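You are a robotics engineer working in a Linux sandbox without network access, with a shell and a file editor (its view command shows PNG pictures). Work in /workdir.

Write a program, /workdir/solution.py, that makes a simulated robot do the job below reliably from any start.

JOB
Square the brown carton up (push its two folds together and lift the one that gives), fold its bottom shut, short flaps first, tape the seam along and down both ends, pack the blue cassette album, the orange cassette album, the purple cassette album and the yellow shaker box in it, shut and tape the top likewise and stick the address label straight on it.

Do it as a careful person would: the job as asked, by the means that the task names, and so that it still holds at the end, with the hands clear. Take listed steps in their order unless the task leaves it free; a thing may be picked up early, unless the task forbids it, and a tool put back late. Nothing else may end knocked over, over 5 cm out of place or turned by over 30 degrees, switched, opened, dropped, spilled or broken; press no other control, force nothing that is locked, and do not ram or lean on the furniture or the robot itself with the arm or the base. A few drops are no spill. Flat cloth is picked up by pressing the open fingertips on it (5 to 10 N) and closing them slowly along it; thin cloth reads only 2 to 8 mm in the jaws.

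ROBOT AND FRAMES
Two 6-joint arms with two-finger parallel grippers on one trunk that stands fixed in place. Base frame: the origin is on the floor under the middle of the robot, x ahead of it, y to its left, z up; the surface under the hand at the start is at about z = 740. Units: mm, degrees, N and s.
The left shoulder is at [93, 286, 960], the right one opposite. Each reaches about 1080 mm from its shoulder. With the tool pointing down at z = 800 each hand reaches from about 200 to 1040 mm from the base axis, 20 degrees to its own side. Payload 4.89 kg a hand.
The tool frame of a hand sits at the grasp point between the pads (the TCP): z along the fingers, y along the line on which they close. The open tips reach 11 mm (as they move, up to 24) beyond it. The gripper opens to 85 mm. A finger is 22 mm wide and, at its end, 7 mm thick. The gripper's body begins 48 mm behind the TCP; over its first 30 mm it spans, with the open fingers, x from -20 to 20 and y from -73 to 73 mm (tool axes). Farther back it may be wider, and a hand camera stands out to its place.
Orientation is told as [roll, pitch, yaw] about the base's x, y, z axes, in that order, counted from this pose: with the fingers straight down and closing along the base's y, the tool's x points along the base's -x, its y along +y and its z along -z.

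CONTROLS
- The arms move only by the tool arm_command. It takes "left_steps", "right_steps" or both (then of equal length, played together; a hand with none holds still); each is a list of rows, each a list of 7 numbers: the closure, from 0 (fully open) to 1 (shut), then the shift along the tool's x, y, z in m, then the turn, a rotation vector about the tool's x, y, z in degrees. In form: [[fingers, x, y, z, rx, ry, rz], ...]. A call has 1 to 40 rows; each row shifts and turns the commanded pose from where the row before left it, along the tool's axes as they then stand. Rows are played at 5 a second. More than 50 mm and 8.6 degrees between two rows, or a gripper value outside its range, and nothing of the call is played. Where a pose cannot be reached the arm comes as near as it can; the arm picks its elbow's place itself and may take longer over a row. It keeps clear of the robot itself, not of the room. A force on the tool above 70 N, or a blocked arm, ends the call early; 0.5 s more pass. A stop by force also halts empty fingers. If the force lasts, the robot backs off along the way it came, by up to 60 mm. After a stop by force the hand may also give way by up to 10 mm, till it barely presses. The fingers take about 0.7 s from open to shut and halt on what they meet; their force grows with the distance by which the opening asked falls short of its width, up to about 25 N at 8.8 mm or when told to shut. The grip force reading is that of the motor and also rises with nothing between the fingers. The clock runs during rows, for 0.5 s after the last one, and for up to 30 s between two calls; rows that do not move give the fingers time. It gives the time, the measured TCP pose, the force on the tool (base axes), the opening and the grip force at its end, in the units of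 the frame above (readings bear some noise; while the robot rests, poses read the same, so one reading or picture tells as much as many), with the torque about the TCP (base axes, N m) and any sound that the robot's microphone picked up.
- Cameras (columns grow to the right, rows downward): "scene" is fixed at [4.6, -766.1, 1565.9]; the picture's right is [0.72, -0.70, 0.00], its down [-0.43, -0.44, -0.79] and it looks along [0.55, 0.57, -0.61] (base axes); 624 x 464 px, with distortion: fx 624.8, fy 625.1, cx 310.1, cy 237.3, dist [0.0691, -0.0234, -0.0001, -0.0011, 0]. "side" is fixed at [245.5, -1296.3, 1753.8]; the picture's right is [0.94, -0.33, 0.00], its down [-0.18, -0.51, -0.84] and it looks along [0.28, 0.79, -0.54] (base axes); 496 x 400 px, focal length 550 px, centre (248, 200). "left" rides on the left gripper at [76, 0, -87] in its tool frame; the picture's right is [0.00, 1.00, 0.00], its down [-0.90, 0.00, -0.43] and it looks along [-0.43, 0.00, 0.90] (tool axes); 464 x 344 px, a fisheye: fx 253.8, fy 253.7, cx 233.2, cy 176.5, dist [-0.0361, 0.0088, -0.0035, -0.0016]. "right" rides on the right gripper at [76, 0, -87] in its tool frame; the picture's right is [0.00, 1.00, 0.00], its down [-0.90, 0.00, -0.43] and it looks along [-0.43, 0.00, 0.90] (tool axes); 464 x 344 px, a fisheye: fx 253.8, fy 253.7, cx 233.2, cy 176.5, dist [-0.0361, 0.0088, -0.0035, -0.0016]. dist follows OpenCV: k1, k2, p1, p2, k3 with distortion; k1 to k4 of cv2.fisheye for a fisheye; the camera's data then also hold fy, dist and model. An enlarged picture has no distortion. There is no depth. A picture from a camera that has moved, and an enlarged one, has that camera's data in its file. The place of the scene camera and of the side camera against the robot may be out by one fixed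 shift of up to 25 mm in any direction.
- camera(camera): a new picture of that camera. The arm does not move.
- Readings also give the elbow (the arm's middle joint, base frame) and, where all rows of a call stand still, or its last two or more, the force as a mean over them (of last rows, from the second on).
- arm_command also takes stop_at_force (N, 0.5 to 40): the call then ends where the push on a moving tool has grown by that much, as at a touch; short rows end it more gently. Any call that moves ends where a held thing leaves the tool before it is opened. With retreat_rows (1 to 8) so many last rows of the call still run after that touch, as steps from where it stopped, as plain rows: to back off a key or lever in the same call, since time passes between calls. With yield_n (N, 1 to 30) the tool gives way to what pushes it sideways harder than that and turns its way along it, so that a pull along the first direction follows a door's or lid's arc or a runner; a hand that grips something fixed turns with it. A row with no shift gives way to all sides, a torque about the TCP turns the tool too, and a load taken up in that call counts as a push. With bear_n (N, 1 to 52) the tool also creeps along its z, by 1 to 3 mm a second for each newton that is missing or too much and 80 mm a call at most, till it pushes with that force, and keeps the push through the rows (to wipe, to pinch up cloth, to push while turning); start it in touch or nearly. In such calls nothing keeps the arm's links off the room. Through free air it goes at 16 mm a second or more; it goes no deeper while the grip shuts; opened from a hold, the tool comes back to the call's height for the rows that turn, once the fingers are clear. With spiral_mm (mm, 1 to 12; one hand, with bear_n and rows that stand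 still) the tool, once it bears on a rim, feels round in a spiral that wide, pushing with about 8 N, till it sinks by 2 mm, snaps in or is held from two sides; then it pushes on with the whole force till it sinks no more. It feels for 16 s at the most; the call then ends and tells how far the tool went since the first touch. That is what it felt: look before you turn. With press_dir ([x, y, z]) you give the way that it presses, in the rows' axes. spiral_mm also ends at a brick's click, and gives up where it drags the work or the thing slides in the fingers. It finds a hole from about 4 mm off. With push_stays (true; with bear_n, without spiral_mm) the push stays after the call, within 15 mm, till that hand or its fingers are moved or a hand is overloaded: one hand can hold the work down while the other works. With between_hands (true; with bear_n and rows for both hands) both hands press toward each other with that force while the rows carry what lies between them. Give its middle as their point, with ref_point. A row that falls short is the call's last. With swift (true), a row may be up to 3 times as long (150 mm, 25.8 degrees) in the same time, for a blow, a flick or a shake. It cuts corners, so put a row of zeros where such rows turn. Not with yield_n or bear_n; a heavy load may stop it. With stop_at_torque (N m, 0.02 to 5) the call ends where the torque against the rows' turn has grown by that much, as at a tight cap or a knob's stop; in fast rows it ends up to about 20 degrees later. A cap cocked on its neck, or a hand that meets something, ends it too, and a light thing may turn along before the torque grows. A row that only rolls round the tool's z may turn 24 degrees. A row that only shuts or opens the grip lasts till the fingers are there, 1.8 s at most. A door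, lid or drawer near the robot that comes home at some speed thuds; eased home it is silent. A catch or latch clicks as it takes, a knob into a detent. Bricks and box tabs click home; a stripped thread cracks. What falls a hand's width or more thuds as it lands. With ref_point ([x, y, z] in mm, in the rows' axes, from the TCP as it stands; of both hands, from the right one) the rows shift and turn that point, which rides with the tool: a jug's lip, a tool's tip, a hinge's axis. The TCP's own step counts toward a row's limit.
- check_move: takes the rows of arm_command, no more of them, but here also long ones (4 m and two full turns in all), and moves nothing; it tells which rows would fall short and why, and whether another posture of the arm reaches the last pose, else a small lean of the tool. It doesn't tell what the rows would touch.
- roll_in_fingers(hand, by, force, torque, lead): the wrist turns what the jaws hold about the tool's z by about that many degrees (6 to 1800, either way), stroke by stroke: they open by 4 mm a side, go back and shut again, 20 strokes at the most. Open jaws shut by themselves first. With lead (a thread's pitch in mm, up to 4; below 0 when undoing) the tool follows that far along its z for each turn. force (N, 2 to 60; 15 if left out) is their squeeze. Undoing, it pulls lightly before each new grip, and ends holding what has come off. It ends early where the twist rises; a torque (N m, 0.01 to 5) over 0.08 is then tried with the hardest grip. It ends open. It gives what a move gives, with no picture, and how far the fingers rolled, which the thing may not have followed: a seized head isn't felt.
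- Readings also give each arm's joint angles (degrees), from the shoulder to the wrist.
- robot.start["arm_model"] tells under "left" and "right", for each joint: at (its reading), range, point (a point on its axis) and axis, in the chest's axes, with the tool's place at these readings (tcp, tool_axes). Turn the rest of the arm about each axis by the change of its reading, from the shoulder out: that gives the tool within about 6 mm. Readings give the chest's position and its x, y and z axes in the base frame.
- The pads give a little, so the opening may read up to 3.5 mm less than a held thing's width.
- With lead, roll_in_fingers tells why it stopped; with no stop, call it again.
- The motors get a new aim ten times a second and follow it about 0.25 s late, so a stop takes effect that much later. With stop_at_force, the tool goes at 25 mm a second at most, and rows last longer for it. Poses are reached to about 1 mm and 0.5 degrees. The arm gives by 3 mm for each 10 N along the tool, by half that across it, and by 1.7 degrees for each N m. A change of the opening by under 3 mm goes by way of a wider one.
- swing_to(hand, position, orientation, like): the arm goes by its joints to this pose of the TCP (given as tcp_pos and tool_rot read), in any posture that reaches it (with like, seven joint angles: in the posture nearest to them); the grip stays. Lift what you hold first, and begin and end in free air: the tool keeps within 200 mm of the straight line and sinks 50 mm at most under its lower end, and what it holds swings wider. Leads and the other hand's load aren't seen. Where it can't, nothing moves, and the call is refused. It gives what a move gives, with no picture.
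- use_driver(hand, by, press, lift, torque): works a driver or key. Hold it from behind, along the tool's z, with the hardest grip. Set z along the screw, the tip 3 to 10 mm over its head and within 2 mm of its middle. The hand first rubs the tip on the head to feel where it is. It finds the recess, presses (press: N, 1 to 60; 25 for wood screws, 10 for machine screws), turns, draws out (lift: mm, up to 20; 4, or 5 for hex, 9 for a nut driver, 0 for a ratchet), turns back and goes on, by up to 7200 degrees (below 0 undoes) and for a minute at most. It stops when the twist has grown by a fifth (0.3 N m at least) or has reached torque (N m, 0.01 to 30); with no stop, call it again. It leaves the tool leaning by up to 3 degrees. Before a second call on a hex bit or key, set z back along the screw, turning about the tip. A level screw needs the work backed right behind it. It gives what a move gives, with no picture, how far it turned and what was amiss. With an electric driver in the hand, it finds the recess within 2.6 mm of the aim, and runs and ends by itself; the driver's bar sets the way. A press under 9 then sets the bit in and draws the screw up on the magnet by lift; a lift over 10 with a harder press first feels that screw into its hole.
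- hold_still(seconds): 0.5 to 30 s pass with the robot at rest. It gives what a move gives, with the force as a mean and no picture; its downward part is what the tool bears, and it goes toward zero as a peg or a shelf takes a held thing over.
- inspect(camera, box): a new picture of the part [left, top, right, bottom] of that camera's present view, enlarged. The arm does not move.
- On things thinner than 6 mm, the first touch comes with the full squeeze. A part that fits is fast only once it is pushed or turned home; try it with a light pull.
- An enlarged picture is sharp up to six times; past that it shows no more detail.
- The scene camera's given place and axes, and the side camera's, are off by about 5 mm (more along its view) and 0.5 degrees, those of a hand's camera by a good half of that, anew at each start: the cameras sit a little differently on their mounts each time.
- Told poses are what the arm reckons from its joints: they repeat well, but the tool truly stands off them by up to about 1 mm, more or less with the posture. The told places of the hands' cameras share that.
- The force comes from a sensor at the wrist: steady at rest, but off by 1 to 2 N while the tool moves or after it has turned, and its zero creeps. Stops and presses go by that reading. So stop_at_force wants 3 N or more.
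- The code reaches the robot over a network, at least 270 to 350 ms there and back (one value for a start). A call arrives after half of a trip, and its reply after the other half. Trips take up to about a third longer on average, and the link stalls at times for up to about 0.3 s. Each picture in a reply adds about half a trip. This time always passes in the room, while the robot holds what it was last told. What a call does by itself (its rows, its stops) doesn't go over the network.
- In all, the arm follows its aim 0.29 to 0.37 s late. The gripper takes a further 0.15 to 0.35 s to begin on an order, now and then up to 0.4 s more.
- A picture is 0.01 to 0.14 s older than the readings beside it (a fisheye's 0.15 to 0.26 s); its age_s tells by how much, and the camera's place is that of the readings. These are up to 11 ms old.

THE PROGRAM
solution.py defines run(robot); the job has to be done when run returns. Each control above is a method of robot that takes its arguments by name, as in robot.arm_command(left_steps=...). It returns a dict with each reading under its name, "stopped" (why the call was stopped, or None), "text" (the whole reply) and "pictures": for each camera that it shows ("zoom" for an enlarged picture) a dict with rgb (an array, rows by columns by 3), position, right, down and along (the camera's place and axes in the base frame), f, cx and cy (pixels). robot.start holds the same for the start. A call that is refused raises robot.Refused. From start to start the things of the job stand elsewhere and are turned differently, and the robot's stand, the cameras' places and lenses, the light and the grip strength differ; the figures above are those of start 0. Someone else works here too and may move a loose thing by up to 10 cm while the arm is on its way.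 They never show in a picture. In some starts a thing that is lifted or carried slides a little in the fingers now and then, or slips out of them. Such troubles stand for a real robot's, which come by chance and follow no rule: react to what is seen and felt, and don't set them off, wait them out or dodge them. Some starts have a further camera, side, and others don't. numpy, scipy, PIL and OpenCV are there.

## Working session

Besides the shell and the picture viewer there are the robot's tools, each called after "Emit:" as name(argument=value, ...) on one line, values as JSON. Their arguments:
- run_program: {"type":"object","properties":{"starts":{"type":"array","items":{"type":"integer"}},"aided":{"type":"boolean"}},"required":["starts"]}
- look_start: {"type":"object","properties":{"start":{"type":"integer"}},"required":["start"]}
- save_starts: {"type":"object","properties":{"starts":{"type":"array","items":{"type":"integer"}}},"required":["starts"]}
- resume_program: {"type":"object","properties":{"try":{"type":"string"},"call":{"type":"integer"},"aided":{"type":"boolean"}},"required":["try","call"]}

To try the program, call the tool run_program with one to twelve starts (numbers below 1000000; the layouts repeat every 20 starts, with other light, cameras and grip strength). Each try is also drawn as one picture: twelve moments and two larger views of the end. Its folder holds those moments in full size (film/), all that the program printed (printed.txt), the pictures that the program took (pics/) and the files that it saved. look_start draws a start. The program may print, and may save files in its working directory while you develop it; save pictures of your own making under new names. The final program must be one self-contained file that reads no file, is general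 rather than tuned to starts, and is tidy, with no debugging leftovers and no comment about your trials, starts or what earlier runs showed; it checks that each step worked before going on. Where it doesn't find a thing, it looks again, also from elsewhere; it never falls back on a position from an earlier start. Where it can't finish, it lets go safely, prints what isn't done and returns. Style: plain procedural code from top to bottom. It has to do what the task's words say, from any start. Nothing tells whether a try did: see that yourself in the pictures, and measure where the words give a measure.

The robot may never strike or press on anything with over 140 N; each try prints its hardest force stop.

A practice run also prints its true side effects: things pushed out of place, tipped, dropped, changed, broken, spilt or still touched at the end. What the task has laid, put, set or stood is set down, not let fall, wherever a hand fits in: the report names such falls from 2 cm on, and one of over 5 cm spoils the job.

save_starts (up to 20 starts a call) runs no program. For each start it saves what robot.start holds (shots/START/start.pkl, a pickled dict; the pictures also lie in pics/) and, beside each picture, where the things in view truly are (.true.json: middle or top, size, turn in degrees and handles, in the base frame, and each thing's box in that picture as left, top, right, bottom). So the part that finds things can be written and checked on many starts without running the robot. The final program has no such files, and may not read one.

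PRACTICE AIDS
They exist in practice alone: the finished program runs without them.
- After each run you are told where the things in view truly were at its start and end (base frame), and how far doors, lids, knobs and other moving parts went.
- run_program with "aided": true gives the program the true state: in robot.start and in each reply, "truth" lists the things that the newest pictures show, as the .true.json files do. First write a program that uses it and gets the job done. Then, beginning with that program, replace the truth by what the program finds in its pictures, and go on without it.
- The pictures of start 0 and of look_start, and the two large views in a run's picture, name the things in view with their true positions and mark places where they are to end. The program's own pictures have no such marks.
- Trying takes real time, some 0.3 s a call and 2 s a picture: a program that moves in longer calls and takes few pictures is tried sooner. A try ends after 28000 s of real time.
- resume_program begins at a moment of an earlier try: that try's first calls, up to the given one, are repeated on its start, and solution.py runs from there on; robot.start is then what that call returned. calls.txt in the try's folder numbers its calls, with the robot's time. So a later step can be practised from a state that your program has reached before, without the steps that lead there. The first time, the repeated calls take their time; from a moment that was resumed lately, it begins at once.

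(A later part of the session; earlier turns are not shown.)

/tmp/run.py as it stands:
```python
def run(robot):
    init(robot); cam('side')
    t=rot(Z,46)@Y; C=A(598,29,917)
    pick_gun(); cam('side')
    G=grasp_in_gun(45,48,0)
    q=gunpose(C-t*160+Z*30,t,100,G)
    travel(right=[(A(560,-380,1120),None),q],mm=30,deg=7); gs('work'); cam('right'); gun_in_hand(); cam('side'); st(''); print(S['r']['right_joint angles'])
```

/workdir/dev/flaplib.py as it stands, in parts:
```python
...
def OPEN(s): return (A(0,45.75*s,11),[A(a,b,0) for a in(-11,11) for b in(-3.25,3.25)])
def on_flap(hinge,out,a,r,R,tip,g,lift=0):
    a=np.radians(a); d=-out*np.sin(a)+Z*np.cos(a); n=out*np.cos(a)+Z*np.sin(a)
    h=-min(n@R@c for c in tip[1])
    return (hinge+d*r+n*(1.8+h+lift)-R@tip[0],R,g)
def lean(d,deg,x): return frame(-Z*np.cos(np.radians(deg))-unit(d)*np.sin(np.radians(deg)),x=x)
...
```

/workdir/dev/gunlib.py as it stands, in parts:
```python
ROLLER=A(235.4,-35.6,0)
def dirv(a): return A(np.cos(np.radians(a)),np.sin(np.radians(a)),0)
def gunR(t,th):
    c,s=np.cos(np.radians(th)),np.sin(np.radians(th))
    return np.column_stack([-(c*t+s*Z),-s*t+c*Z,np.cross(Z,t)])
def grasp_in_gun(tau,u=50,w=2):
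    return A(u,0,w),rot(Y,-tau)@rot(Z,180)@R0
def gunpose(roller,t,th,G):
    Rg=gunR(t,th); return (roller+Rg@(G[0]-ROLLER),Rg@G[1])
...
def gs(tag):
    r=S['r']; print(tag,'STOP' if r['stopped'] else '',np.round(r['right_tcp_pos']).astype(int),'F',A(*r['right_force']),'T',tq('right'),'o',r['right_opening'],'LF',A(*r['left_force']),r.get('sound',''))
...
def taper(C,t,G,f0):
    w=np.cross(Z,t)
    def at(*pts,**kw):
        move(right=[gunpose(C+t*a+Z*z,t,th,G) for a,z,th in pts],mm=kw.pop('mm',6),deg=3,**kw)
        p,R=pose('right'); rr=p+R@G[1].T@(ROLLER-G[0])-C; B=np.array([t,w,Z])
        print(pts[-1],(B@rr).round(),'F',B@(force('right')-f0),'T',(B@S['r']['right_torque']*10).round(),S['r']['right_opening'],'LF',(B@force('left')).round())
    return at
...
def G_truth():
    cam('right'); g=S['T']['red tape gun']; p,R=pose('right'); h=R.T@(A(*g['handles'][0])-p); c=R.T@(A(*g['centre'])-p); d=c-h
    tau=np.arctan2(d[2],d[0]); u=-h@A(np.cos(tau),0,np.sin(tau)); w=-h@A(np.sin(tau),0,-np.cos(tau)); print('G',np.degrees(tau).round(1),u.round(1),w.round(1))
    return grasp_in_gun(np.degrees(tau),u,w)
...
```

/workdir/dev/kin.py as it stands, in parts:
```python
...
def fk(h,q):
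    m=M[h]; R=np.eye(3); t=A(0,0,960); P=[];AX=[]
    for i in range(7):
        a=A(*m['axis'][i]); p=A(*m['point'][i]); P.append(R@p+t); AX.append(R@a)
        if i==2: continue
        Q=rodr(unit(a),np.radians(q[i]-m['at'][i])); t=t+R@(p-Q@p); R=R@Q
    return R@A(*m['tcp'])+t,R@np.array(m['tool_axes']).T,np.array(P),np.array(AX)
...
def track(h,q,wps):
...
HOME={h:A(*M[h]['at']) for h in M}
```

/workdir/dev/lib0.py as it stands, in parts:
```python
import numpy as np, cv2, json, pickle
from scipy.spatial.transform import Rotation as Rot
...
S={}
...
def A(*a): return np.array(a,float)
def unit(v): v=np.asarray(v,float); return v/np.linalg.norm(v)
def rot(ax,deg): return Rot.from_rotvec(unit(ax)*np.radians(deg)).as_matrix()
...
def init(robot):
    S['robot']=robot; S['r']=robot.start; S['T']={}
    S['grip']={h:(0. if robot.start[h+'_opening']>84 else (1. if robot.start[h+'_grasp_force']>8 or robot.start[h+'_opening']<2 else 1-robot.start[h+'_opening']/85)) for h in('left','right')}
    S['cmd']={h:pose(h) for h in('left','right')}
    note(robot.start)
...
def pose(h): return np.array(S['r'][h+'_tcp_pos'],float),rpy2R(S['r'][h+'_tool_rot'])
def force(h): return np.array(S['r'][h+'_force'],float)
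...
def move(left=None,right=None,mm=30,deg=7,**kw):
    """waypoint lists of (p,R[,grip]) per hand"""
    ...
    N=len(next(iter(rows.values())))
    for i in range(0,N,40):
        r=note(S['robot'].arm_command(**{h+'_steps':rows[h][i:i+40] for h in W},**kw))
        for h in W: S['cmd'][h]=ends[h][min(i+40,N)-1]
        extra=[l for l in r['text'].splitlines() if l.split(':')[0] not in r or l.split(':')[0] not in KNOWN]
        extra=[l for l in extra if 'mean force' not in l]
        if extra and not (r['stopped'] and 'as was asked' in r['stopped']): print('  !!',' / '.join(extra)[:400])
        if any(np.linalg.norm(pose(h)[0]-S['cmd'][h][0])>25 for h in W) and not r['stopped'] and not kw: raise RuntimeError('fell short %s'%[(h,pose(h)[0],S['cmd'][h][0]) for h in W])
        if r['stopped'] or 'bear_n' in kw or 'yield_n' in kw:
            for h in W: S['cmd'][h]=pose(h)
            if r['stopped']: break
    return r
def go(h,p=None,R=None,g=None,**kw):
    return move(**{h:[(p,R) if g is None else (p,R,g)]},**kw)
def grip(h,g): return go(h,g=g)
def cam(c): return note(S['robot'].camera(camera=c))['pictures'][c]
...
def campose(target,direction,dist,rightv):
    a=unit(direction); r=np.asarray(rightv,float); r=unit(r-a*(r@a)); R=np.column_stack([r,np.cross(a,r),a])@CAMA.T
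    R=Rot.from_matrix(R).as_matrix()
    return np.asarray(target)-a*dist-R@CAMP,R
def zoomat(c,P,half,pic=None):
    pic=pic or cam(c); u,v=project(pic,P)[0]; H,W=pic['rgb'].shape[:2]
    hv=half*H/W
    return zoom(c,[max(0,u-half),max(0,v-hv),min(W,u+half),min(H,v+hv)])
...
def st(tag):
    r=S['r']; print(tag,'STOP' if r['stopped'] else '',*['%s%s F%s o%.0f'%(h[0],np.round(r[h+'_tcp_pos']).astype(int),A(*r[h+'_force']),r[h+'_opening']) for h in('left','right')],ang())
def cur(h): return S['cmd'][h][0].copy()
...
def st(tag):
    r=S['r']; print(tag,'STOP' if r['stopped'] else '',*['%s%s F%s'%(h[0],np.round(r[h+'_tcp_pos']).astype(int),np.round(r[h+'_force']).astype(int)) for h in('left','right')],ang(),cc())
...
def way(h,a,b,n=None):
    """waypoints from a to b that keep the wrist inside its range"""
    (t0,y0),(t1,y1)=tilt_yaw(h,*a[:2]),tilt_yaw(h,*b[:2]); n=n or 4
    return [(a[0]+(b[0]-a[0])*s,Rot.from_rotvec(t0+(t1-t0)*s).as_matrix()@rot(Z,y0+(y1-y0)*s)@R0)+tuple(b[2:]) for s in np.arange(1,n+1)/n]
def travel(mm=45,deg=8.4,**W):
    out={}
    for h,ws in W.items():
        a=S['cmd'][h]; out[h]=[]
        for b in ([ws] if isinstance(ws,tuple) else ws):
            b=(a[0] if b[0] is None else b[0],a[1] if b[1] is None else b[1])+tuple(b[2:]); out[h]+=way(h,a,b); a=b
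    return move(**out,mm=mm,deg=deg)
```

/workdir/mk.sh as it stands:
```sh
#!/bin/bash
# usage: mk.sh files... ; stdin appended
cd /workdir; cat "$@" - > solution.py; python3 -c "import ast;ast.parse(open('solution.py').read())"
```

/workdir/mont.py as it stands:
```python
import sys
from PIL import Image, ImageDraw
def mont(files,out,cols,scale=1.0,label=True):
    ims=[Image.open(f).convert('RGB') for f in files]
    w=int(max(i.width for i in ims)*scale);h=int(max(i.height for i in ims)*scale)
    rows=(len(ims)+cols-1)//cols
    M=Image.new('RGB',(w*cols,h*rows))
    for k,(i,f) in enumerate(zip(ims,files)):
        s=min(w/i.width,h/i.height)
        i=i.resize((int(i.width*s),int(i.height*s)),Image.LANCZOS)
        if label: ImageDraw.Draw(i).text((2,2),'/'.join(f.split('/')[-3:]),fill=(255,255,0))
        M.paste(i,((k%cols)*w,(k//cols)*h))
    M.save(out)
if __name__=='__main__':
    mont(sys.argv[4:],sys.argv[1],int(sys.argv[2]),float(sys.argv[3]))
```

```bash
cd /workdir
cat runs/025_start9/calls.txt | sed -n '78,100p' | tr '\n' ';'; P=runs/025_start9; python3 mont.py /tmp/m.png 3 1.0 $(ls $P/film/*.png | tail -1) $(ls $P/pics/*_left.png | tail -1) $(ls $P/pics/*_zoom.png | tail -1)
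```

```text
78 204.8 s arm_command;79 207.3 s arm_command;80 209.6 s arm_command;81 212.4 s arm_command;82 220.8 s arm_command;83 221.2 s camera;84 223.2 s arm_command;85 224.8 s arm_command;86 226.0 s arm_command;87 227.9 s arm_command;88 229.7 s arm_command;89 231.4 s arm_command;90 234.0 s arm_command;91 235.4 s arm_command;92 240.6 s arm_command;93 248.7 s arm_command;94 249.0 s camera;95 251.4 s arm_command;96 251.7 s camera;97 252.2 s inspect;98 254.4 s arm_command;99 256.4 s arm_command;100 256.8 s camera;
```

View /tmp/m.png

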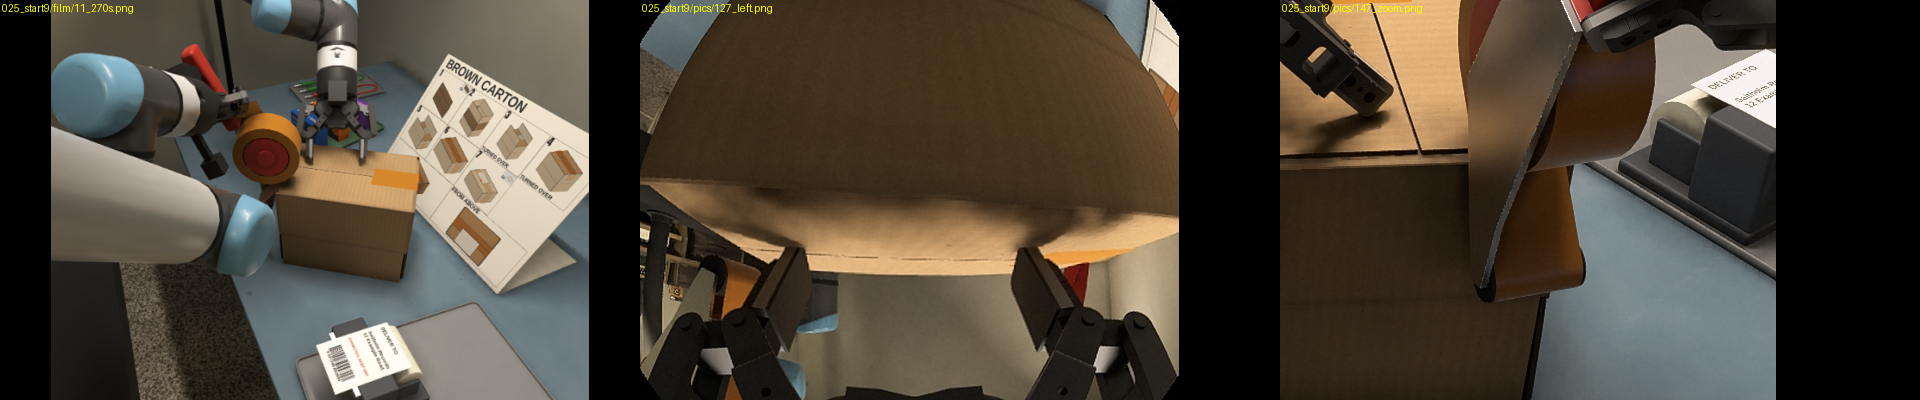

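```bash
cd /workdir; python3 - <<'E'
s=open('/workdir/dev/lib0.py').read()
s=s.replace("""        if r['stopped'] or 'bear_n' in kw or 'yield_n' in kw:
""","""        m=re.search(r'row (\\d+) \\((\\w+) hand\\): the held thing left',r['text'])
        if m and S['grip'][m[2]]<.5:
            for h in W: S['cmd'][h]=pose(h)
            return move(**{h:ends[h][min(N-1,i+int(m[1])):] for h in W},mm=48,deg=8.5,**kw)
        if r['stopped'] or 'bear_n' in kw or 'yield_n' in kw:
""").replace("import numpy as np, cv2, json, pickle","import numpy as np, cv2, json, pickle, re")
open('/workdir/dev/lib0.py','w').write(s)
E
cat >> dev/gunlib.py <<'E'
def put_gun(H,yaw,G):
    Rg=rot(Z,yaw); p=H+Rg@G[0]; R=Rg@grasp_in_gun(30)[1]
    travel(right=[(p+Z*280,R)],mm=30,deg=7); go('right',p+Z*60); go('right',p+Z*1,mm=8); gs('down')
    grip('right',.35); go('right',p+Z*200)
def look(h,target,d,dist,rightv,half=110):
    p,R=campose(target,d,dist,rightv); travel(**{h:(p,R,0)}); pic=cam(h); return zoomat(h,target,half,pic)
E
./mk.sh dev/lib0.py dev/gunlib.py dev/flaplib.py <<'E'
def run(robot):
    init(robot)
    C=A(555,16,917); t=dirv(154); w=np.cross(Z,t); G=grasp_in_gun(34.8,47.3,-1.5)
    at=taper(C,t,G,A(-1.7,1.2,-2.6))
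    RS=lean(-w,45,-w); side=lambda lift: on_flap(C-w*78.8-Z*3,-w,90,24,RS,(A(0,0,11),OPEN(1)[1]),0,lift)
    travel(left=[(cur('left')+Z*30+t*60,None),(side(60)[0]-w*60+t*80,RS),side(15)]); move(left=side(-3),mm=5); st('side')
    at((20,9,85),(70,9,62),(116,8,40),mm=10); cam('left')
    def pics(): zoomat('side',C+t*125,70)
    at((122,7,38),(125,3,38),(124,-5,38)); pics()
    at((124,-30,38)); at((124,-60,38)); pics()
    for th in(46,54,60,66):
        at((124,-60,th)); pics()
    at((160,-50,66)); pics(); at((160,50,66),mm=20);
    go('left',cur('left')+Z*150-w*100)
    put_gun(A(440,-400,773),-5,G_truth())
    look('right',C-t*118-Z*30,-Z*.7+t*.4-w*.6,260,-t)
    look('left',C+t*118-Z*30,-Z-t,260,-w)
E
python3 - <<'E'
import sys; sys.path[:0]=['/workdir/dev','/workdir']
from kin import *
from solution import way
C=A(555,16,917); t=A(-.9,.438,0); w=np.cross(Z,t)
for h,a in(('right',(C-t*118-Z*30,-Z*.7+t*.4-w*.6,260,-t)),('right',(C-t*118-Z*30,-Z*.7+t*.4-w*.6,260,t)),('left',(C+t*118-Z*30,-Z-t,260,-w))):
    q=campose(*a); o=track(h,HOME[h],way(h,fk(h,HOME[h])[:2],q))[-1]; print(q[0],q[1][:,2],o)
E
```

```text
[ 665.2 -162.7  970.3] [ 0.1  0.9 -0.3] (array([-10.1,  26. ,   0. , 105.1, 113.7,  21.4,  90.2]), True)
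[ 685.9 -120.3 1010.8] [-0.2  0.3 -0.9] (array([  6.7,  31. ,   0. ,  69.7,  89.1,  68.1, -72.6]), True)
[ 374.   104.1 1014.1] [ 0.3 -0.1 -0.9] (array([ 28.1, -14.4,   0. , 129. , 134. ,  90.7,   2. ]), True)
```

```bash
cd /workdir; sed -i "s/260,-t)/260,t)/" solution.py
```

```text
(no output)
```

Emit:
resume_program(try="025_start9", call=90, aided=true)

```text
start 9: the program ran to its end; ended at 310 s after 41 calls; force stops 0; side effects: none; picture: runs/026_start9/film.png
truly, at the start (base frame, mm): brown carton middle [561.0, 154.0, 742.0], turned -88.0 degrees; blue cassette album middle [673.0, 403.0, 780.0], turned -78.0 degrees; brown carton inside top [519.0, 152.0, 821.0], turned -88.0 degrees; orange cassette album middle [745.0, 420.0, 780.0], turned -76.0 degrees; purple cassette album middle [817.0, 438.0, 780.0], turned -74.0 degrees; yellow shaker box middle [600.0, 375.0, 778.0], turned -72.0 degrees; address label middle [469.0, -247.0, 819.0], turned -95.0 degrees; brown carton back wall middle [568.0, -1.0, 751.0], turned to 178.0 degrees (shut 90.0, open 0.0); brown carton right wall middle [569.0, -39.0, 744.0], turned to 2.0 degrees (shut 90.0, open 0.0); brown carton back bottom flap middle [480.0, -5.0, 751.0], turned to 0.0 degrees (shut 90.0, open 0.0); brown carton right bottom flap middle [486.0, -42.0, 744.0], turned to -0.0 degrees (shut 90.0, open 0.0); brown carton back top flap middle [655.0, 3.0, 751.0], turned to 0.0 degrees (shut 90.0, open 0.0); brown carton right top flap middle [653.0, -35.0, 744.0], turned to -0.0 degrees (shut 90.0, open 0.0); order tray middle [712.0, 412.0, 746.0], turned -76.0 degrees; label feeder middle [495.0, -249.0, 781.0], turned -95.0 degrees; red patch plug middle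 [788.0, 579.0, 751.0], turned -90.0 degrees
truly, at the end (base frame, mm): brown carton middle [538.0, -61.0, 866.0], turned -23.0 degrees; blue cassette album middle [673.0, 403.0, 780.0], turned -78.0 degrees; brown carton inside top [570.0, 12.0, 909.0], turned -23.0 degrees; orange cassette album middle [745.0, 420.0, 780.0], turned -76.0 degrees; purple cassette album middle [817.0, 438.0, 780.0], turned -74.0 degrees; yellow shaker box middle [600.0, 375.0, 778.0], turned -72.0 degrees; address label middle [469.0, -247.0, 819.0], turned -95.0 degrees; brown carton right bottom flap middle [641.0, -18.0, 911.0], turned to 89.7 degrees (shut 90.0, open 0.0); brown carton right wall middle [677.0, -34.0, 866.0], turned to 89.6 degrees (shut 90.0, open 0.0); brown carton left bottom flap middle [499.0, 43.0, 911.0], turned to 89.7 degrees (shut 90.0, open 0.0); brown carton left wall middle [463.0, 58.0, 866.0], turned to 89.6 degrees (shut 90.0, open 0.0); brown carton front bottom flap middle [554.0, -24.0, 915.0], turned to 89.8 degrees (shut 90.0, open 0.0); brown carton back bottom flap middle [586.0, 49.0, 915.0], turned to 89.9 degrees (shut 90.0, open 0.0); brown carton right top flap middle [677.0, -34.0, 783.0], turned to 0.0 degrees (shut 90.0, open 0.0); brown carton left top flap middle [463.0, 58.0, 783.0], turned to 0.0 degrees (shut 90.0, open 0.0); brown carton back wall middle [602.0, 85.0, 866.0], turned to 90.4 degrees (shut 90.0, open 0.0)
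truly, parts that move: brown carton back wall turns from 90 (shut) to 0 (open) degrees: 178 at the start, 89.2 to 178 on the way, 90.4 at the end; brown carton right wall turns from 90 (shut) to 0 (open) degrees: 2 at the start, 2 to 90.8 on the way, 89.6 at the end; brown carton back bottom flap turns from 90 (shut) to 0 (open) degrees: 0 at the start, -1.4 to 90.3 on the way, 89.9 at the end; brown carton right bottom flap turns from 90 (shut) to 0 (open) degrees: -0 at the start, -0 to 90.8 on the way, 89.7 at the end; brown carton back top flap turns from 90 (shut) to 0 (open) degrees: 0 at the start, 0 to 1.6 on the way, 1 at the end; brown carton right top flap turns from 90 (shut) to 0 (open) degrees: -0 at the start, -0 to -0 on the way, 0 at the end; brown carton left bottom flap turns from 90 (shut) to 0 (open) degrees: 0.5 at the start, 0.5 to 90.8 on the way, 89.7 at the end; brown carton front bottom flap turns from 90 (shut) to 0 (open) degrees: -1.4 at the start, -6.2 to 90.3 on the way, 89.8 at the end
  !! stopped in row 4 (left hand): the held thing left the tool; the commanded pose is now the measured one
side  l[583  71 932] F[-4 -3  6] r[ 638  -23 1112] F[-2  2 -1] bb=90 bt=1 bw=90 fb=90 lb=90 lw=90 rb=90 rw=90 c[555  18 866] y-26.0
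  !! heard: rip, rip, rip, rip, rip
(116, 8, 40) [117.  -0.   8.] F [1.3 0.2 2.5] T [ 2.  1. -4.] 22.0 LF [2. 3. 5.]
(124, -5, 38) [126.  -2.   1.] F [ 8.4 -0.5 13. ] T [ 2.  3. -3.] 22.0 LF [1. 4. 5.]
(124, -30, 38) [126.  -1. -31.] F [ 0.9  0.5 -0.1] T [ 1. -3. -3.] 22.3 LF [1. 3. 5.]
(124, -60, 38) [124.  -1. -59.] F [1.2 0.1 0.7] T [ 2. -3. -4.] 22.3 LF [0. 3. 5.]
(124, -60, 46) [124.  -0. -59.] F [1.8 0.4 0.2] T [ 2. -2. -4.] 22.3 LF [1. 3. 4.]
(124, -60, 54) [124.   0. -59.] F [1.4 0.5 0.4] T [ 2. -1. -4.] 22.3 LF [1. 3. 4.]
  !! heard: snap
(124, -60, 60) [128.  -0. -59.] F [5.4 0.5 2.4] T [ 2. -4. -4.] 22.3 LF [1. 3. 4.]
(124, -60, 66) [130.  -0. -57.] F [8.2 0.7 5.8] T [ 1. -6. -2.] 22.3 LF [-2.  3.  3.]
(160, -50, 66) [159.   1. -49.] F [ 0.6 -0.3  0.3] T [ 2. -1. -3.] 22.3 LF [-1.  3.  4.]
(160, 50, 66) [160.   0.  51.] F [ 0.8  0.5 -0.1] T [ 1. -1. -3.] 22.3 LF [-0.  3.  4.]
G 33.6 47.6 -1.3
down  [ 488 -404  775] F [-1.7 -0.1  1.3] T [-0.22, -0.26, 0.33] o 22.0 LF [-2.4 -2.2 -1.4]
```

```bash
cd /workdir; P=runs/026_start9; python3 mont.py /tmp/m.png 4 0.9 $(ls $P/pics/*_zoom.png | sed -n '1,2p;4,9p')
```

```text
(no output)
```

View /tmp/m.png

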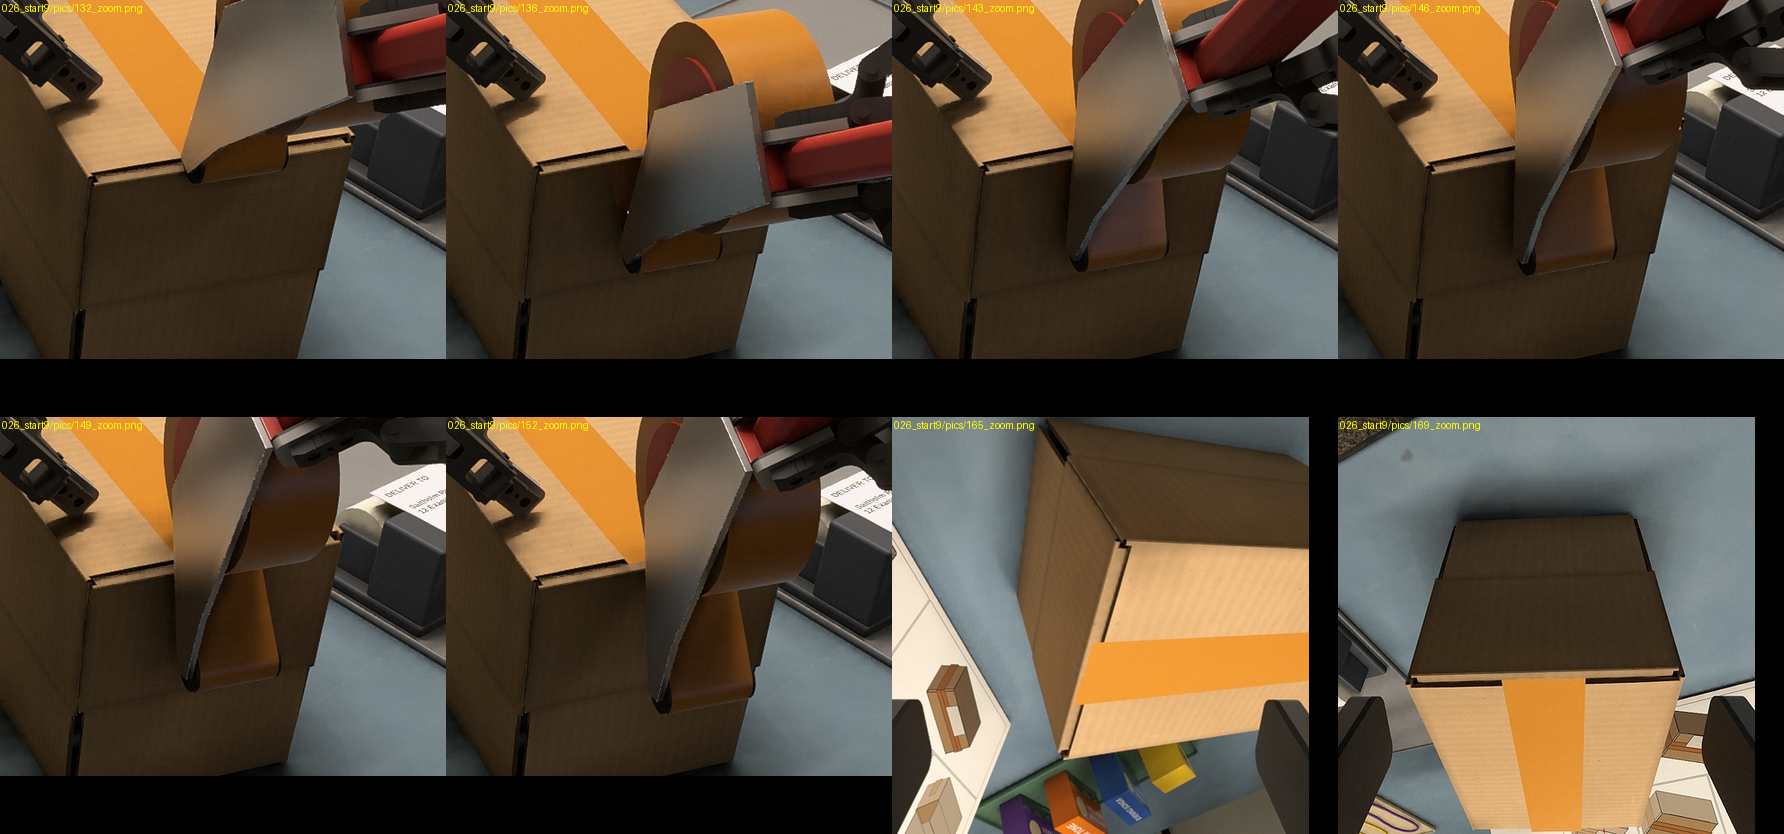

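```bash
cd /workdir
./mk.sh dev/lib0.py dev/gunlib.py dev/flaplib.py <<'E'
def run(robot):
    init(robot)
    C=A(555,16,917); t=dirv(154); w=np.cross(Z,t); G=grasp_in_gun(34.8,47.3,-1.5)
    at=taper(C,t,G,force('right'))
    for th,a in((110,-116),(122,-122),(134,-123),(146,-124),(158,-125)):
        at((-145,-65,th),mm=20); at((a,-65,th)); at((a,-15,th))
        if 'rip' in S['r']['text']: break
    zoomat('scene',C-t*125,70)
    at((-124,0,th),(-123,6,th-4),(-120,10,th-8),(-114,11,120)); at((-40,10,95),mm=10)
    RS=lean(-w,45,-w); side=lambda lift: on_flap(C-w*78.8-Z*3,-w,90,24,RS,(A(0,0,11),OPEN(1)[1]),0,lift)
    travel(left=[(cur('left')+Z*30+t*60,None),(side(60)[0]-w*60+t*80,RS),side(15)]); move(left=side(-5),mm=5); st('side')
    at((20,10,85),(70,9,62),(114,8,42),mm=10)
    for q in((119,7,42),(123,4,42),(126,0,42),(126,-6,42),(123,-12,42),(120,-16,42),(120,-45,42),(117,-47,42),(117,-77,42)): at(q)
    def pics(): zoomat('side',C+t*125,70)
    pics()
    for th in(50,54,58,62):
        at((124,-77,th))
        if 'snap' in S['r']['text']: break
    at((160,-60,th)); at((160,50,66),mm=20); pics()
E
```

```text
(no output)
```

Emit:
resume_program(try="025_start9", call=84, aided=true)

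```text
start 9: the program ran to its end; ended at 282 s after 30 calls; force stops 0; side effects: to gun is still touched; to carton back bottom is still touched; picture: runs/027_start9/film.png
truly, at the start (base frame, mm): brown carton middle [561.0, 154.0, 742.0], turned -88.0 degrees; blue cassette album middle [673.0, 403.0, 780.0], turned -78.0 degrees; brown carton inside top [519.0, 152.0, 821.0], turned -88.0 degrees; orange cassette album middle [745.0, 420.0, 780.0], turned -76.0 degrees; purple cassette album middle [817.0, 438.0, 780.0], turned -74.0 degrees; yellow shaker box middle [600.0, 375.0, 778.0], turned -72.0 degrees; address label middle [469.0, -247.0, 819.0], turned -95.0 degrees; brown carton back wall middle [568.0, -1.0, 751.0], turned to 178.0 degrees (shut 90.0, open 0.0); brown carton right wall middle [569.0, -39.0, 744.0], turned to 2.0 degrees (shut 90.0, open 0.0); brown carton back bottom flap middle [480.0, -5.0, 751.0], turned to 0.0 degrees (shut 90.0, open 0.0); brown carton right bottom flap middle [486.0, -42.0, 744.0], turned to -0.0 degrees (shut 90.0, open 0.0); brown carton back top flap middle [655.0, 3.0, 751.0], turned to 0.0 degrees (shut 90.0, open 0.0); brown carton right top flap middle [653.0, -35.0, 744.0], turned to -0.0 degrees (shut 90.0, open 0.0); order tray middle [712.0, 412.0, 746.0], turned -76.0 degrees; label feeder middle [495.0, -249.0, 781.0], turned -95.0 degrees; red patch plug middle [788.0, 579.0, 751.0], turned -90.0 degrees
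truly, at the end (base frame, mm): brown carton middle [544.0, -63.0, 866.0], turned -21.0 degrees; blue cassette album middle [673.0, 403.0, 780.0], turned -78.0 degrees; brown carton inside top [573.0, 11.0, 909.0], turned -21.0 degrees; orange cassette album middle [745.0, 420.0, 780.0], turned -76.0 degrees; purple cassette album middle [817.0, 438.0, 780.0], turned -74.0 degrees; yellow shaker box middle [600.0, 375.0, 778.0], turned -72.0 degrees; address label middle [469.0, -247.0, 819.0], turned -95.0 degrees; brown carton back bottom flap middle [588.0, 48.0, 915.0], turned to 90.1 degrees (shut 90.0, open 0.0); brown carton back wall middle [602.0, 85.0, 866.0], turned to 90.3 degrees (shut 90.0, open 0.0); red tape gun middle [400.0, 90.0, 1122.0], turned -34.0 degrees; brown carton left bottom flap middle [501.0, 38.0, 911.0], turned to 89.8 degrees (shut 90.0, open 0.0); brown carton front bottom flap middle [559.0, -27.0, 915.0], turned to 90.1 degrees (shut 90.0, open 0.0); brown carton right bottom flap middle [645.0, -17.0, 911.0], turned to 89.8 degrees (shut 90.0, open 0.0); brown carton left wall middle [464.0, 53.0, 866.0], turned to 89.7 degrees (shut 90.0, open 0.0); brown carton back top flap middle [602.0, 85.0, 779.0], turned to -0.1 degrees (shut 90.0, open 0.0); brown carton right wall middle [682.0, -31.0, 866.0], turned to 89.7 degrees (shut 90.0, open 0.0)
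truly, parts that move: brown carton back wall turns from 90 (shut) to 0 (open) degrees: 178 at the start, 89.2 to 178 on the way, 90.3 at the end; brown carton right wall turns from 90 (shut) to 0 (open) degrees: 2 at the start, 2 to 90.8 on the way, 89.7 at the end; brown carton back bottom flap turns from 90 (shut) to 0 (open) degrees: 0 at the start, -1.4 to 90.3 on the way, 90.1 at the end; brown carton right bottom flap turns from 90 (shut) to 0 (open) degrees: -0 at the start, -0 to 90.8 on the way, 89.8 at the end; brown carton back top flap turns from 90 (shut) to 0 (open) degrees: 0 at the start, -0.1 to 1.6 on the way, -0.1 at the end; brown carton right top flap turns from 90 (shut) to 0 (open) degrees: -0 at the start, -0 to -0 on the way, 0 at the end; brown carton left bottom flap turns from 90 (shut) to 0 (open) degrees: 0.5 at the start, 0.5 to 90.8 on the way, 89.8 at the end; brown carton front bottom flap turns from 90 (shut) to 0 (open) degrees: -1.4 at the start, -6.2 to 90.3 on the way, 90.1 at the end
(-145, -65, 110) [-145.    1.  -66.] F [-0.7 -0.2 -0.6] T [ 2.  2. -2.] 22.0 LF [ 0.  2. 13.]
(-116, -65, 110) [-124.   -0.  -67.] F [-7.4 -0.2  0.9] T [ 2. 12. -3.] 22.3 LF [ 1.  1. 14.]
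  !! heard: rip
(-116, -15, 110) [-123.    1.  -17.] F [-5.7 -0.3 -0.8] T [ 2. 11. -4.] 22.3 LF [ 3.  1. 14.]
  !! heard: rip, rip
(-114, 11, 120) [-118.    1.   11.] F [-5.8  0.1  2.6] T [ 3.  8. -2.] 22.3 LF [ 2.  2. 12.]
  !! heard: rip
(-40, 10, 95) [-42.   2.  13.] F [-2.8  1.6 -0.4] T [ 3.  3. -5.] 23.6 LF [ 6.  2. 13.]
  !! stopped in row 4 (left hand): the held thing left the tool; the commanded pose is now the measured one
side  l[583  71 931] F[-4 -3  9] r[ 637  -23 1112] F[-2  2 -2] bb=90 bt=1 bw=90 fb=90 lb=90 lw=90 rb=90 rw=90 c[547  22 866] y-26.0
  !! heard: snap, rip, rip
(114, 8, 42) [117.   2.   8.] F [-0.5  0.9  1.1] T [ 2. -1. -3.] 22.0 LF [2. 3. 9.]
(119, 7, 42) [121.   2.   8.] F [0.4 1.1 0.8] T [ 2. -1. -4.] 22.0 LF [2. 4. 9.]
  !! heard: rip
(123, 4, 42) [125.   2.   7.] F [2.1 1.1 5.7] T [ 3.  1. -4.] 22.0 LF [1. 4. 9.]
(126, 0, 42) [131.   2.   2.] F [5.9 1.  7.2] T [ 2. -3. -4.] 22.0 LF [1. 4. 9.]
(126, -6, 42) [131.  -1.   1.] F [10.1  0.8 15.7] T [ 1.  1. -3.] 22.0 LF [0. 3. 8.]
(123, -12, 42) [129.  -2.   1.] F [15.6  0.2 24.3] T [-0.  3. -2.] 22.0 LF [-2.  4.  8.]
(120, -16, 42) [126.  -3.  -1.] F [18.3  0.1 28.4] T [-1.  5. -2.] 22.0 LF [-2.  4.  6.]
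(120, -45, 42) [123.   1. -45.] F [0.3 0.8 0.6] T [ 3. -3. -4.] 22.3 LF [-2.  4.  6.]
(117, -47, 42) [119.   2. -46.] F [0.8 0.9 0.1] T [ 2. -2. -4.] 22.3 LF [-1.  4.  7.]
(117, -77, 42) [119.   2. -76.] F [0.4 0.8 0. ] T [ 2. -2. -4.] 22.3 LF [-1.  4.  7.]
(124, -77, 50) [126.   2. -76.] F [ 0.7  0.6 -0.2] T [ 2. -1. -4.] 22.3 LF [-1.  3.  6.]
(124, -77, 54) [126.   2. -76.] F [ 0.5  0.7 -0.6] T [ 1. -1. -4.] 22.3 LF [-1.  3.  7.]
(124, -77, 58) [128.   2. -75.] F [3.  0.3 1.4] T [ 1. -2. -4.] 22.3 LF [-2.  3.  6.]
(124, -77, 62) [133.   1. -74.] F [10.3  1.5  6.3] T [ 1. -7. -3.] 22.3 LF [-3.  3.  5.]
(160, -60, 62) [162.   2. -59.] F [-0.  -0.1  0. ] T [ 2. -1. -4.] 22.3 LF [-2.  3.  7.]
(160, 50, 66) [162.   3.  51.] F [-0.1  0.6 -0.7] T [ 1. -1. -3.] 22.0 LF [-2.  3.  7.]
```

```bash
cd /workdir
cat >> dev/gunlib.py <<'E'
def roll_pose(C,t,G,a,z,nang,F,th,off):
    """roller centre (a,z), surface normal nang deg from Z toward t, force F"""
    n=t*np.sin(np.radians(nang))+Z*np.cos(np.radians(nang)); r=unit(gunR(t,th)@((G[0]-ROLLER)*A(1,1,0)))
    give=F*(2.85*n-2.45*r*(r@n))
    return gunpose(C+t*a+Z*z+off-give,t,th,G)
def tape(C,t,G):
    w=np.cross(Z,t); off=np.zeros(3); B=np.array([t,w,Z])
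    def run_(*pts,mm=6,fix=.0):
        move(right=[roll_pose(C,t,G,*p,off) for p in pts],mm=mm,deg=3)
        a,z,na,F,th=pts[-1]; n=t*np.sin(np.radians(na))+Z*np.cos(np.radians(na)); f=force('right')-f0
        c=n@(roll_pose(C,t,G,a,z,na,0,th,off)[0]-roll_pose(C,t,G,a,z,na,1,th,off)[0])
        off[:]+=fix*n*c*(f@n-F)
        print(np.round(pts[-1]).astype(int),'F',B@f,S['r']['right_opening'],'LF',(B@force('left')).round(),'off',B@off)
    def corner(s,na,F,th): return (s*114.6+17*np.sin(np.radians(na)),-4+17*np.cos(np.radians(na)),na,F,th)
    f0=0; run_((-145,-60,-90,0,110),mm=20); f0=force('right')
    run_((-131.6,-60,-90,4,110),fix=1); run_((-131.6,-60,-90,7.5,110))
    run_((-131.6,-54,-90,6,110),(-131.6,-12,-90,6,110))
    run_(*[corner(-1,na,5,110) for na in(-90,-70,-50,-30,-15,0)],(-100,13,0,6,110),fix=.8,mm=4)
    run_((-40,13,0,7,105),fix=.6,mm=8)
    RS=lean(-w,45,-w); side=lambda lift: on_flap(C-w*78.8-Z*3,-w,90,24,RS,(A(0,0,11),OPEN(1)[1]),0,lift)
    travel(left=[(cur('left')+Z*30+t*20,None),(side(60)[0]-w*60+t*80,RS),side(15)]); move(left=side(-9),mm=5); cam('side'); st('side')
    run_((20,13,0,8,79),(70,13,0,7,55),mm=8,fix=.5); run_((100,13,0,6,38),mm=8,fix=.5)
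    run_(*[corner(1,na,5,38) for na in(0,20,40)],mm=4); run_(*[corner(1,na,5,38) for na in(55,70,90)],(131.6,-12,90,5,38),mm=4,fix=.7)
    run_((131.6,-16,90,6,38),(131.6,-75,90,6,38))
    def pics(): zoomat('side',C+t*125,70)
    pics()
    for th in(44,48,52,56,60):
        run_((131.6,-75,90,3,th))
        if 'snap' in S['r']['text']: break
    run_((165,-65,90,0,th),(165,50,90,0,66),mm=20); pics(); st('')
E
./mk.sh dev/lib0.py dev/gunlib.py dev/flaplib.py <<'E'
def run(robot):
    init(robot)
    C=A(555,16,917); t=dirv(154); w=np.cross(Z,t); G=grasp_in_gun(34.8,47.3,-1.5)
    tape(C,t,G)
    go('left',cur('left')+Z*150-w*100)
    put_gun(A(440,-400,773),-5,G_truth())
    look('right',C-t*118-Z*30,-Z*.7+t*.5-w*.6,260,t)
    look('left',C+t*118-Z*30,-Z-t,260,-w)
E
```

```text
(no output)
```

Emit:
resume_program(try="025_start9", call=84, aided=true)

```text
start 9: the program ran to its end; ended at 314 s after 38 calls; force stops 0; side effects: none; picture: runs/028_start9/film.png
truly, at the start (base frame, mm): brown carton middle [561.0, 154.0, 742.0], turned -88.0 degrees; blue cassette album middle [673.0, 403.0, 780.0], turned -78.0 degrees; brown carton inside top [519.0, 152.0, 821.0], turned -88.0 degrees; orange cassette album middle [745.0, 420.0, 780.0], turned -76.0 degrees; purple cassette album middle [817.0, 438.0, 780.0], turned -74.0 degrees; yellow shaker box middle [600.0, 375.0, 778.0], turned -72.0 degrees; address label middle [469.0, -247.0, 819.0], turned -95.0 degrees; brown carton back wall middle [568.0, -1.0, 751.0], turned to 178.0 degrees (shut 90.0, open 0.0); brown carton right wall middle [569.0, -39.0, 744.0], turned to 2.0 degrees (shut 90.0, open 0.0); brown carton back bottom flap middle [480.0, -5.0, 751.0], turned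 to 0.0 degrees (shut 90.0, open 0.0); brown carton right bottom flap middle [486.0, -42.0, 744.0], turned to -0.0 degrees (shut 90.0, open 0.0); brown carton back top flap middle [655.0, 3.0, 751.0], turned to 0.0 degrees (shut 90.0, open 0.0); brown carton right top flap middle [653.0, -35.0, 744.0], turned to -0.0 degrees (shut 90.0, open 0.0); order tray middle [712.0, 412.0, 746.0], turned -76.0 degrees; label feeder middle [495.0, -249.0, 781.0], turned -95.0 degrees; red patch plug middle [788.0, 579.0, 751.0], turned -90.0 degrees
truly, at the end (base frame, mm): brown carton middle [404.0, 0.0, 866.0], turned -24.0 degrees; blue cassette album middle [673.0, 403.0, 780.0], turned -78.0 degrees; brown carton inside top [437.0, 72.0, 909.0], turned -24.0 degrees; orange cassette album middle [745.0, 420.0, 780.0], turned -76.0 degrees; purple cassette album middle [817.0, 438.0, 780.0], turned -74.0 degrees; yellow shaker box middle [600.0, 375.0, 778.0], turned -72.0 degrees; address label middle [469.0, -247.0, 819.0], turned -95.0 degrees; brown carton left bottom flap middle [366.0, 104.0, 911.0], turned to 89.7 degrees (shut 90.0, open 0.0); brown carton back bottom flap middle [453.0, 109.0, 915.0], turned to 90.0 degrees (shut 90.0, open 0.0); brown carton front bottom flap middle [421.0, 36.0, 915.0], turned to 89.8 degrees (shut 90.0, open 0.0); brown carton left wall middle [331.0, 121.0, 866.0], turned to 89.9 degrees (shut 90.0, open 0.0); brown carton right bottom flap middle [508.0, 40.0, 911.0], turned to 89.7 degrees (shut 90.0, open 0.0); brown carton back wall middle [470.0, 145.0, 866.0], turned to 90.1 degrees (shut 90.0, open 0.0); brown carton left top flap middle [331.0, 121.0, 783.0], turned to 0.0 degrees (shut 90.0, open 0.0); brown carton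 right wall middle [544.0, 24.0, 866.0], turned to 89.9 degrees (shut 90.0, open 0.0); brown carton back top flap middle [469.0, 144.0, 779.0], turned to 1.7 degrees (shut 90.0, open 0.0)
truly, parts that move: brown carton back wall turns from 90 (shut) to 0 (open) degrees: 178 at the start, 90 to 178 on the way, 90.1 at the end; brown carton right wall turns from 90 (shut) to 0 (open) degrees: 2 at the start, 2 to 90 on the way, 89.9 at the end; brown carton back bottom flap turns from 90 (shut) to 0 (open) degrees: 0 at the start, 0 to 90.3 on the way, 90 at the end; brown carton right bottom flap turns from 90 (shut) to 0 (open) degrees: -0 at the start, -0 to 90 on the way, 89.7 at the end; brown carton back top flap turns from 90 (shut) to 0 (open) degrees: 0 at the start, 0 to 1.7 on the way, 1.7 at the end; brown carton right top flap turns from 90 (shut) to 0 (open) degrees: -0 at the start, -0 to -0 on the way, 0 at the end; brown carton left bottom flap turns from 90 (shut) to 0 (open) degrees: 89.7 at the start, 89.7 to 90 on the way, 89.7 at the end; brown carton left wall turns from 90 (shut) to 0 (open) degrees: 89.6 at the start, 89.6 to 90 on the way, 89.9 at the end
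[-145  -60  -90    0  110] F [ 2.4 -0.7 -2.7] 22.0 LF [-0.  2. 13.] off [0. 0. 0.]
[-132  -60  -90    4  110] F [-3.8 -0.4  0.4] 22.0 LF [-0.  1. 13.] off [ 0.4  0.  -0. ]
[-132  -60  -90    8  110] F [-6.3 -1.   0. ] 22.3 LF [ 1.  2. 13.] off [ 0.4  0.  -0. ]
  !! heard: rip
[-132  -12  -90    6  110] F [-5.   0.  -0.8] 22.3 LF [ 2.  1. 13.] off [ 0.4  0.  -0. ]
[-100   13    0    6  110] F [-12.8  -0.8  13.7] 22.3 LF [ 3.  2. 13.] off [0.4 0.  6.4]
  !! heard: rip
[-40  13   0   7 105] F [-11.3  -1.7  17.5] 36.0 LF [ 5.  3. 12.] off [ 0.4  0.  11.8]
  !! stopped in row 4 (left hand): the held thing left the tool; the commanded pose is now the measured one
side  l[582  72 930] F[-5 -1 18] r[ 671  -38 1102] F[-2  2 -2] bb=90 bt=1 bw=90 fb=90 lb=90 rb=90 rt=0 rw=90 c[436  70 866] y-24.0
[70 13  0  7 55] F [0.7 0.8 0.6] 22.0 LF [ 4.  4. 17.] off [0.4 0.  9.2]
  !! heard: snap, rip
[100  13   0   6  38] F [0.9 1.  4.5] 22.0 LF [ 5.  3. 17.] off [0.4 0.  8.1]
  !! heard: rip
[126   9  40   5  38] F [0.3 0.8 2.6] 22.0 LF [ 5.  3. 18.] off [0.4 0.  8.1]
  !! heard: rip
[132 -12  90   5  38] F [ 2.5  0.3 11. ] 22.9 LF [ 5.  3. 17.] off [-2.7  0.   8.1]
  !! heard: rip, rip
[132 -75  90   6  38] F [ 0.6 -0.1 12. ] 36.4 LF [ 4.  5. 16.] off [-2.7  0.   8.1]
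[132 -75  90   3  44] F [ 2.6 -0.3 13.2] 38.3 LF [ 4.  4. 16.] off [-2.7  0.   8.1]
[132 -75  90   3  48] F [ 2.6 -0.1 13.2] 39.2 LF [ 4.  4. 16.] off [-2.7  0.   8.1]
[132 -75  90   3  52] F [ 3.  -0.1 13.3] 40.3 LF [ 4.  4. 16.] off [-2.7  0.   8.1]
[132 -75  90   3  56] F [ 1.3 -0.8 13.5] 41.2 LF [ 5.  4. 16.] off [-2.7  0.   8.1]
[132 -75  90   3  60] F [ 1.7  0.3 14.2] 42.5 LF [ 4.  5. 15.] off [-2.7  0.   8.1]
  !! heard: snap
[165  50  90   0  66] F [ 0.5  0.5 -0.2] 22.0 LF [ 5.  3. 16.] off [-2.7  0.   8.1]
  l[582  72 930] F[-5 -1 16] r[ 369  109 1156] F[-2  2 -3] bb=90 bt=1 bw=90 fb=90 lb=90 rb=90 rt=0 rw=90 c[437  70 867] y-24.0
G 4.6 46.0 5.5
down  [ 492 -402  777] F [-1.3 -0.2 -1.3] T [-0.15, 0.12, 0.32] o 22.0 LF [-3.4 -2.5 -1. ]
```

```bash
cd /workdir; python3 - <<'E'
s=open('dev/gunlib.py').read()
a=s.index("    def corner(s,na,F,th)"); b=s.index("    RS=lean(-w,45,-w); side")
s=s[:a]+'''    def corner(s,na,F,th): return (s*118+13*np.sin(np.radians(na)),13*np.cos(np.radians(na)),na,F,th)
    f0=0; run_((-145,-60,-90,0,110),mm=20); f0=force('right')
    run_((-131.6,-60,-90,4,110),fix=1); run_((-131.6,-60,-90,7.5,110))
    run_((-131.6,-54,-90,6,110),(-131.6,-10,-90,5,100))
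    run_((-131.6,-5,-90,1,98),*[corner(-1,na,0,th) for na,th in((-90,95),(-60,90),(-30,85),(0,80))],(-111,13,0,0,78),mm=4)
    run_((-108,13,0,6,76),fix=.8,mm=4)
    run_((-105,13,0,8,76),(-45,13,0,8,76),fix=.6,mm=8)
'''+s[b:]
a=s.index("    run_((20,13,0,8,79)"); b=s.index("    run_((131.6,-16")
s=s[:a]+'''    run_((20,13,0,8,62),(70,13,0,7,48),mm=8,fix=.5); run_((108,13,0,5,38),mm=8,fix=.5)
    run_((112,13,0,1,38),*[corner(1,na,0,38) for na in(0,30,60,90)],(131.6,-7,90,0,38),mm=4); run_((131.6,-10,90,5,38),mm=4,fix=.7)
'''+s[b:]
s=s.replace("'off',B@off)","'off',B@off)\n        assert S['r']['right_opening']<26")
open('dev/gunlib.py','w').write(s)
E
sed -n '/^def run(robot/,$p' solution.py > /tmp/run.py; ./mk.sh dev/lib0.py dev/gunlib.py dev/flaplib.py < /tmp/run.py
```

```text
(no output)
```

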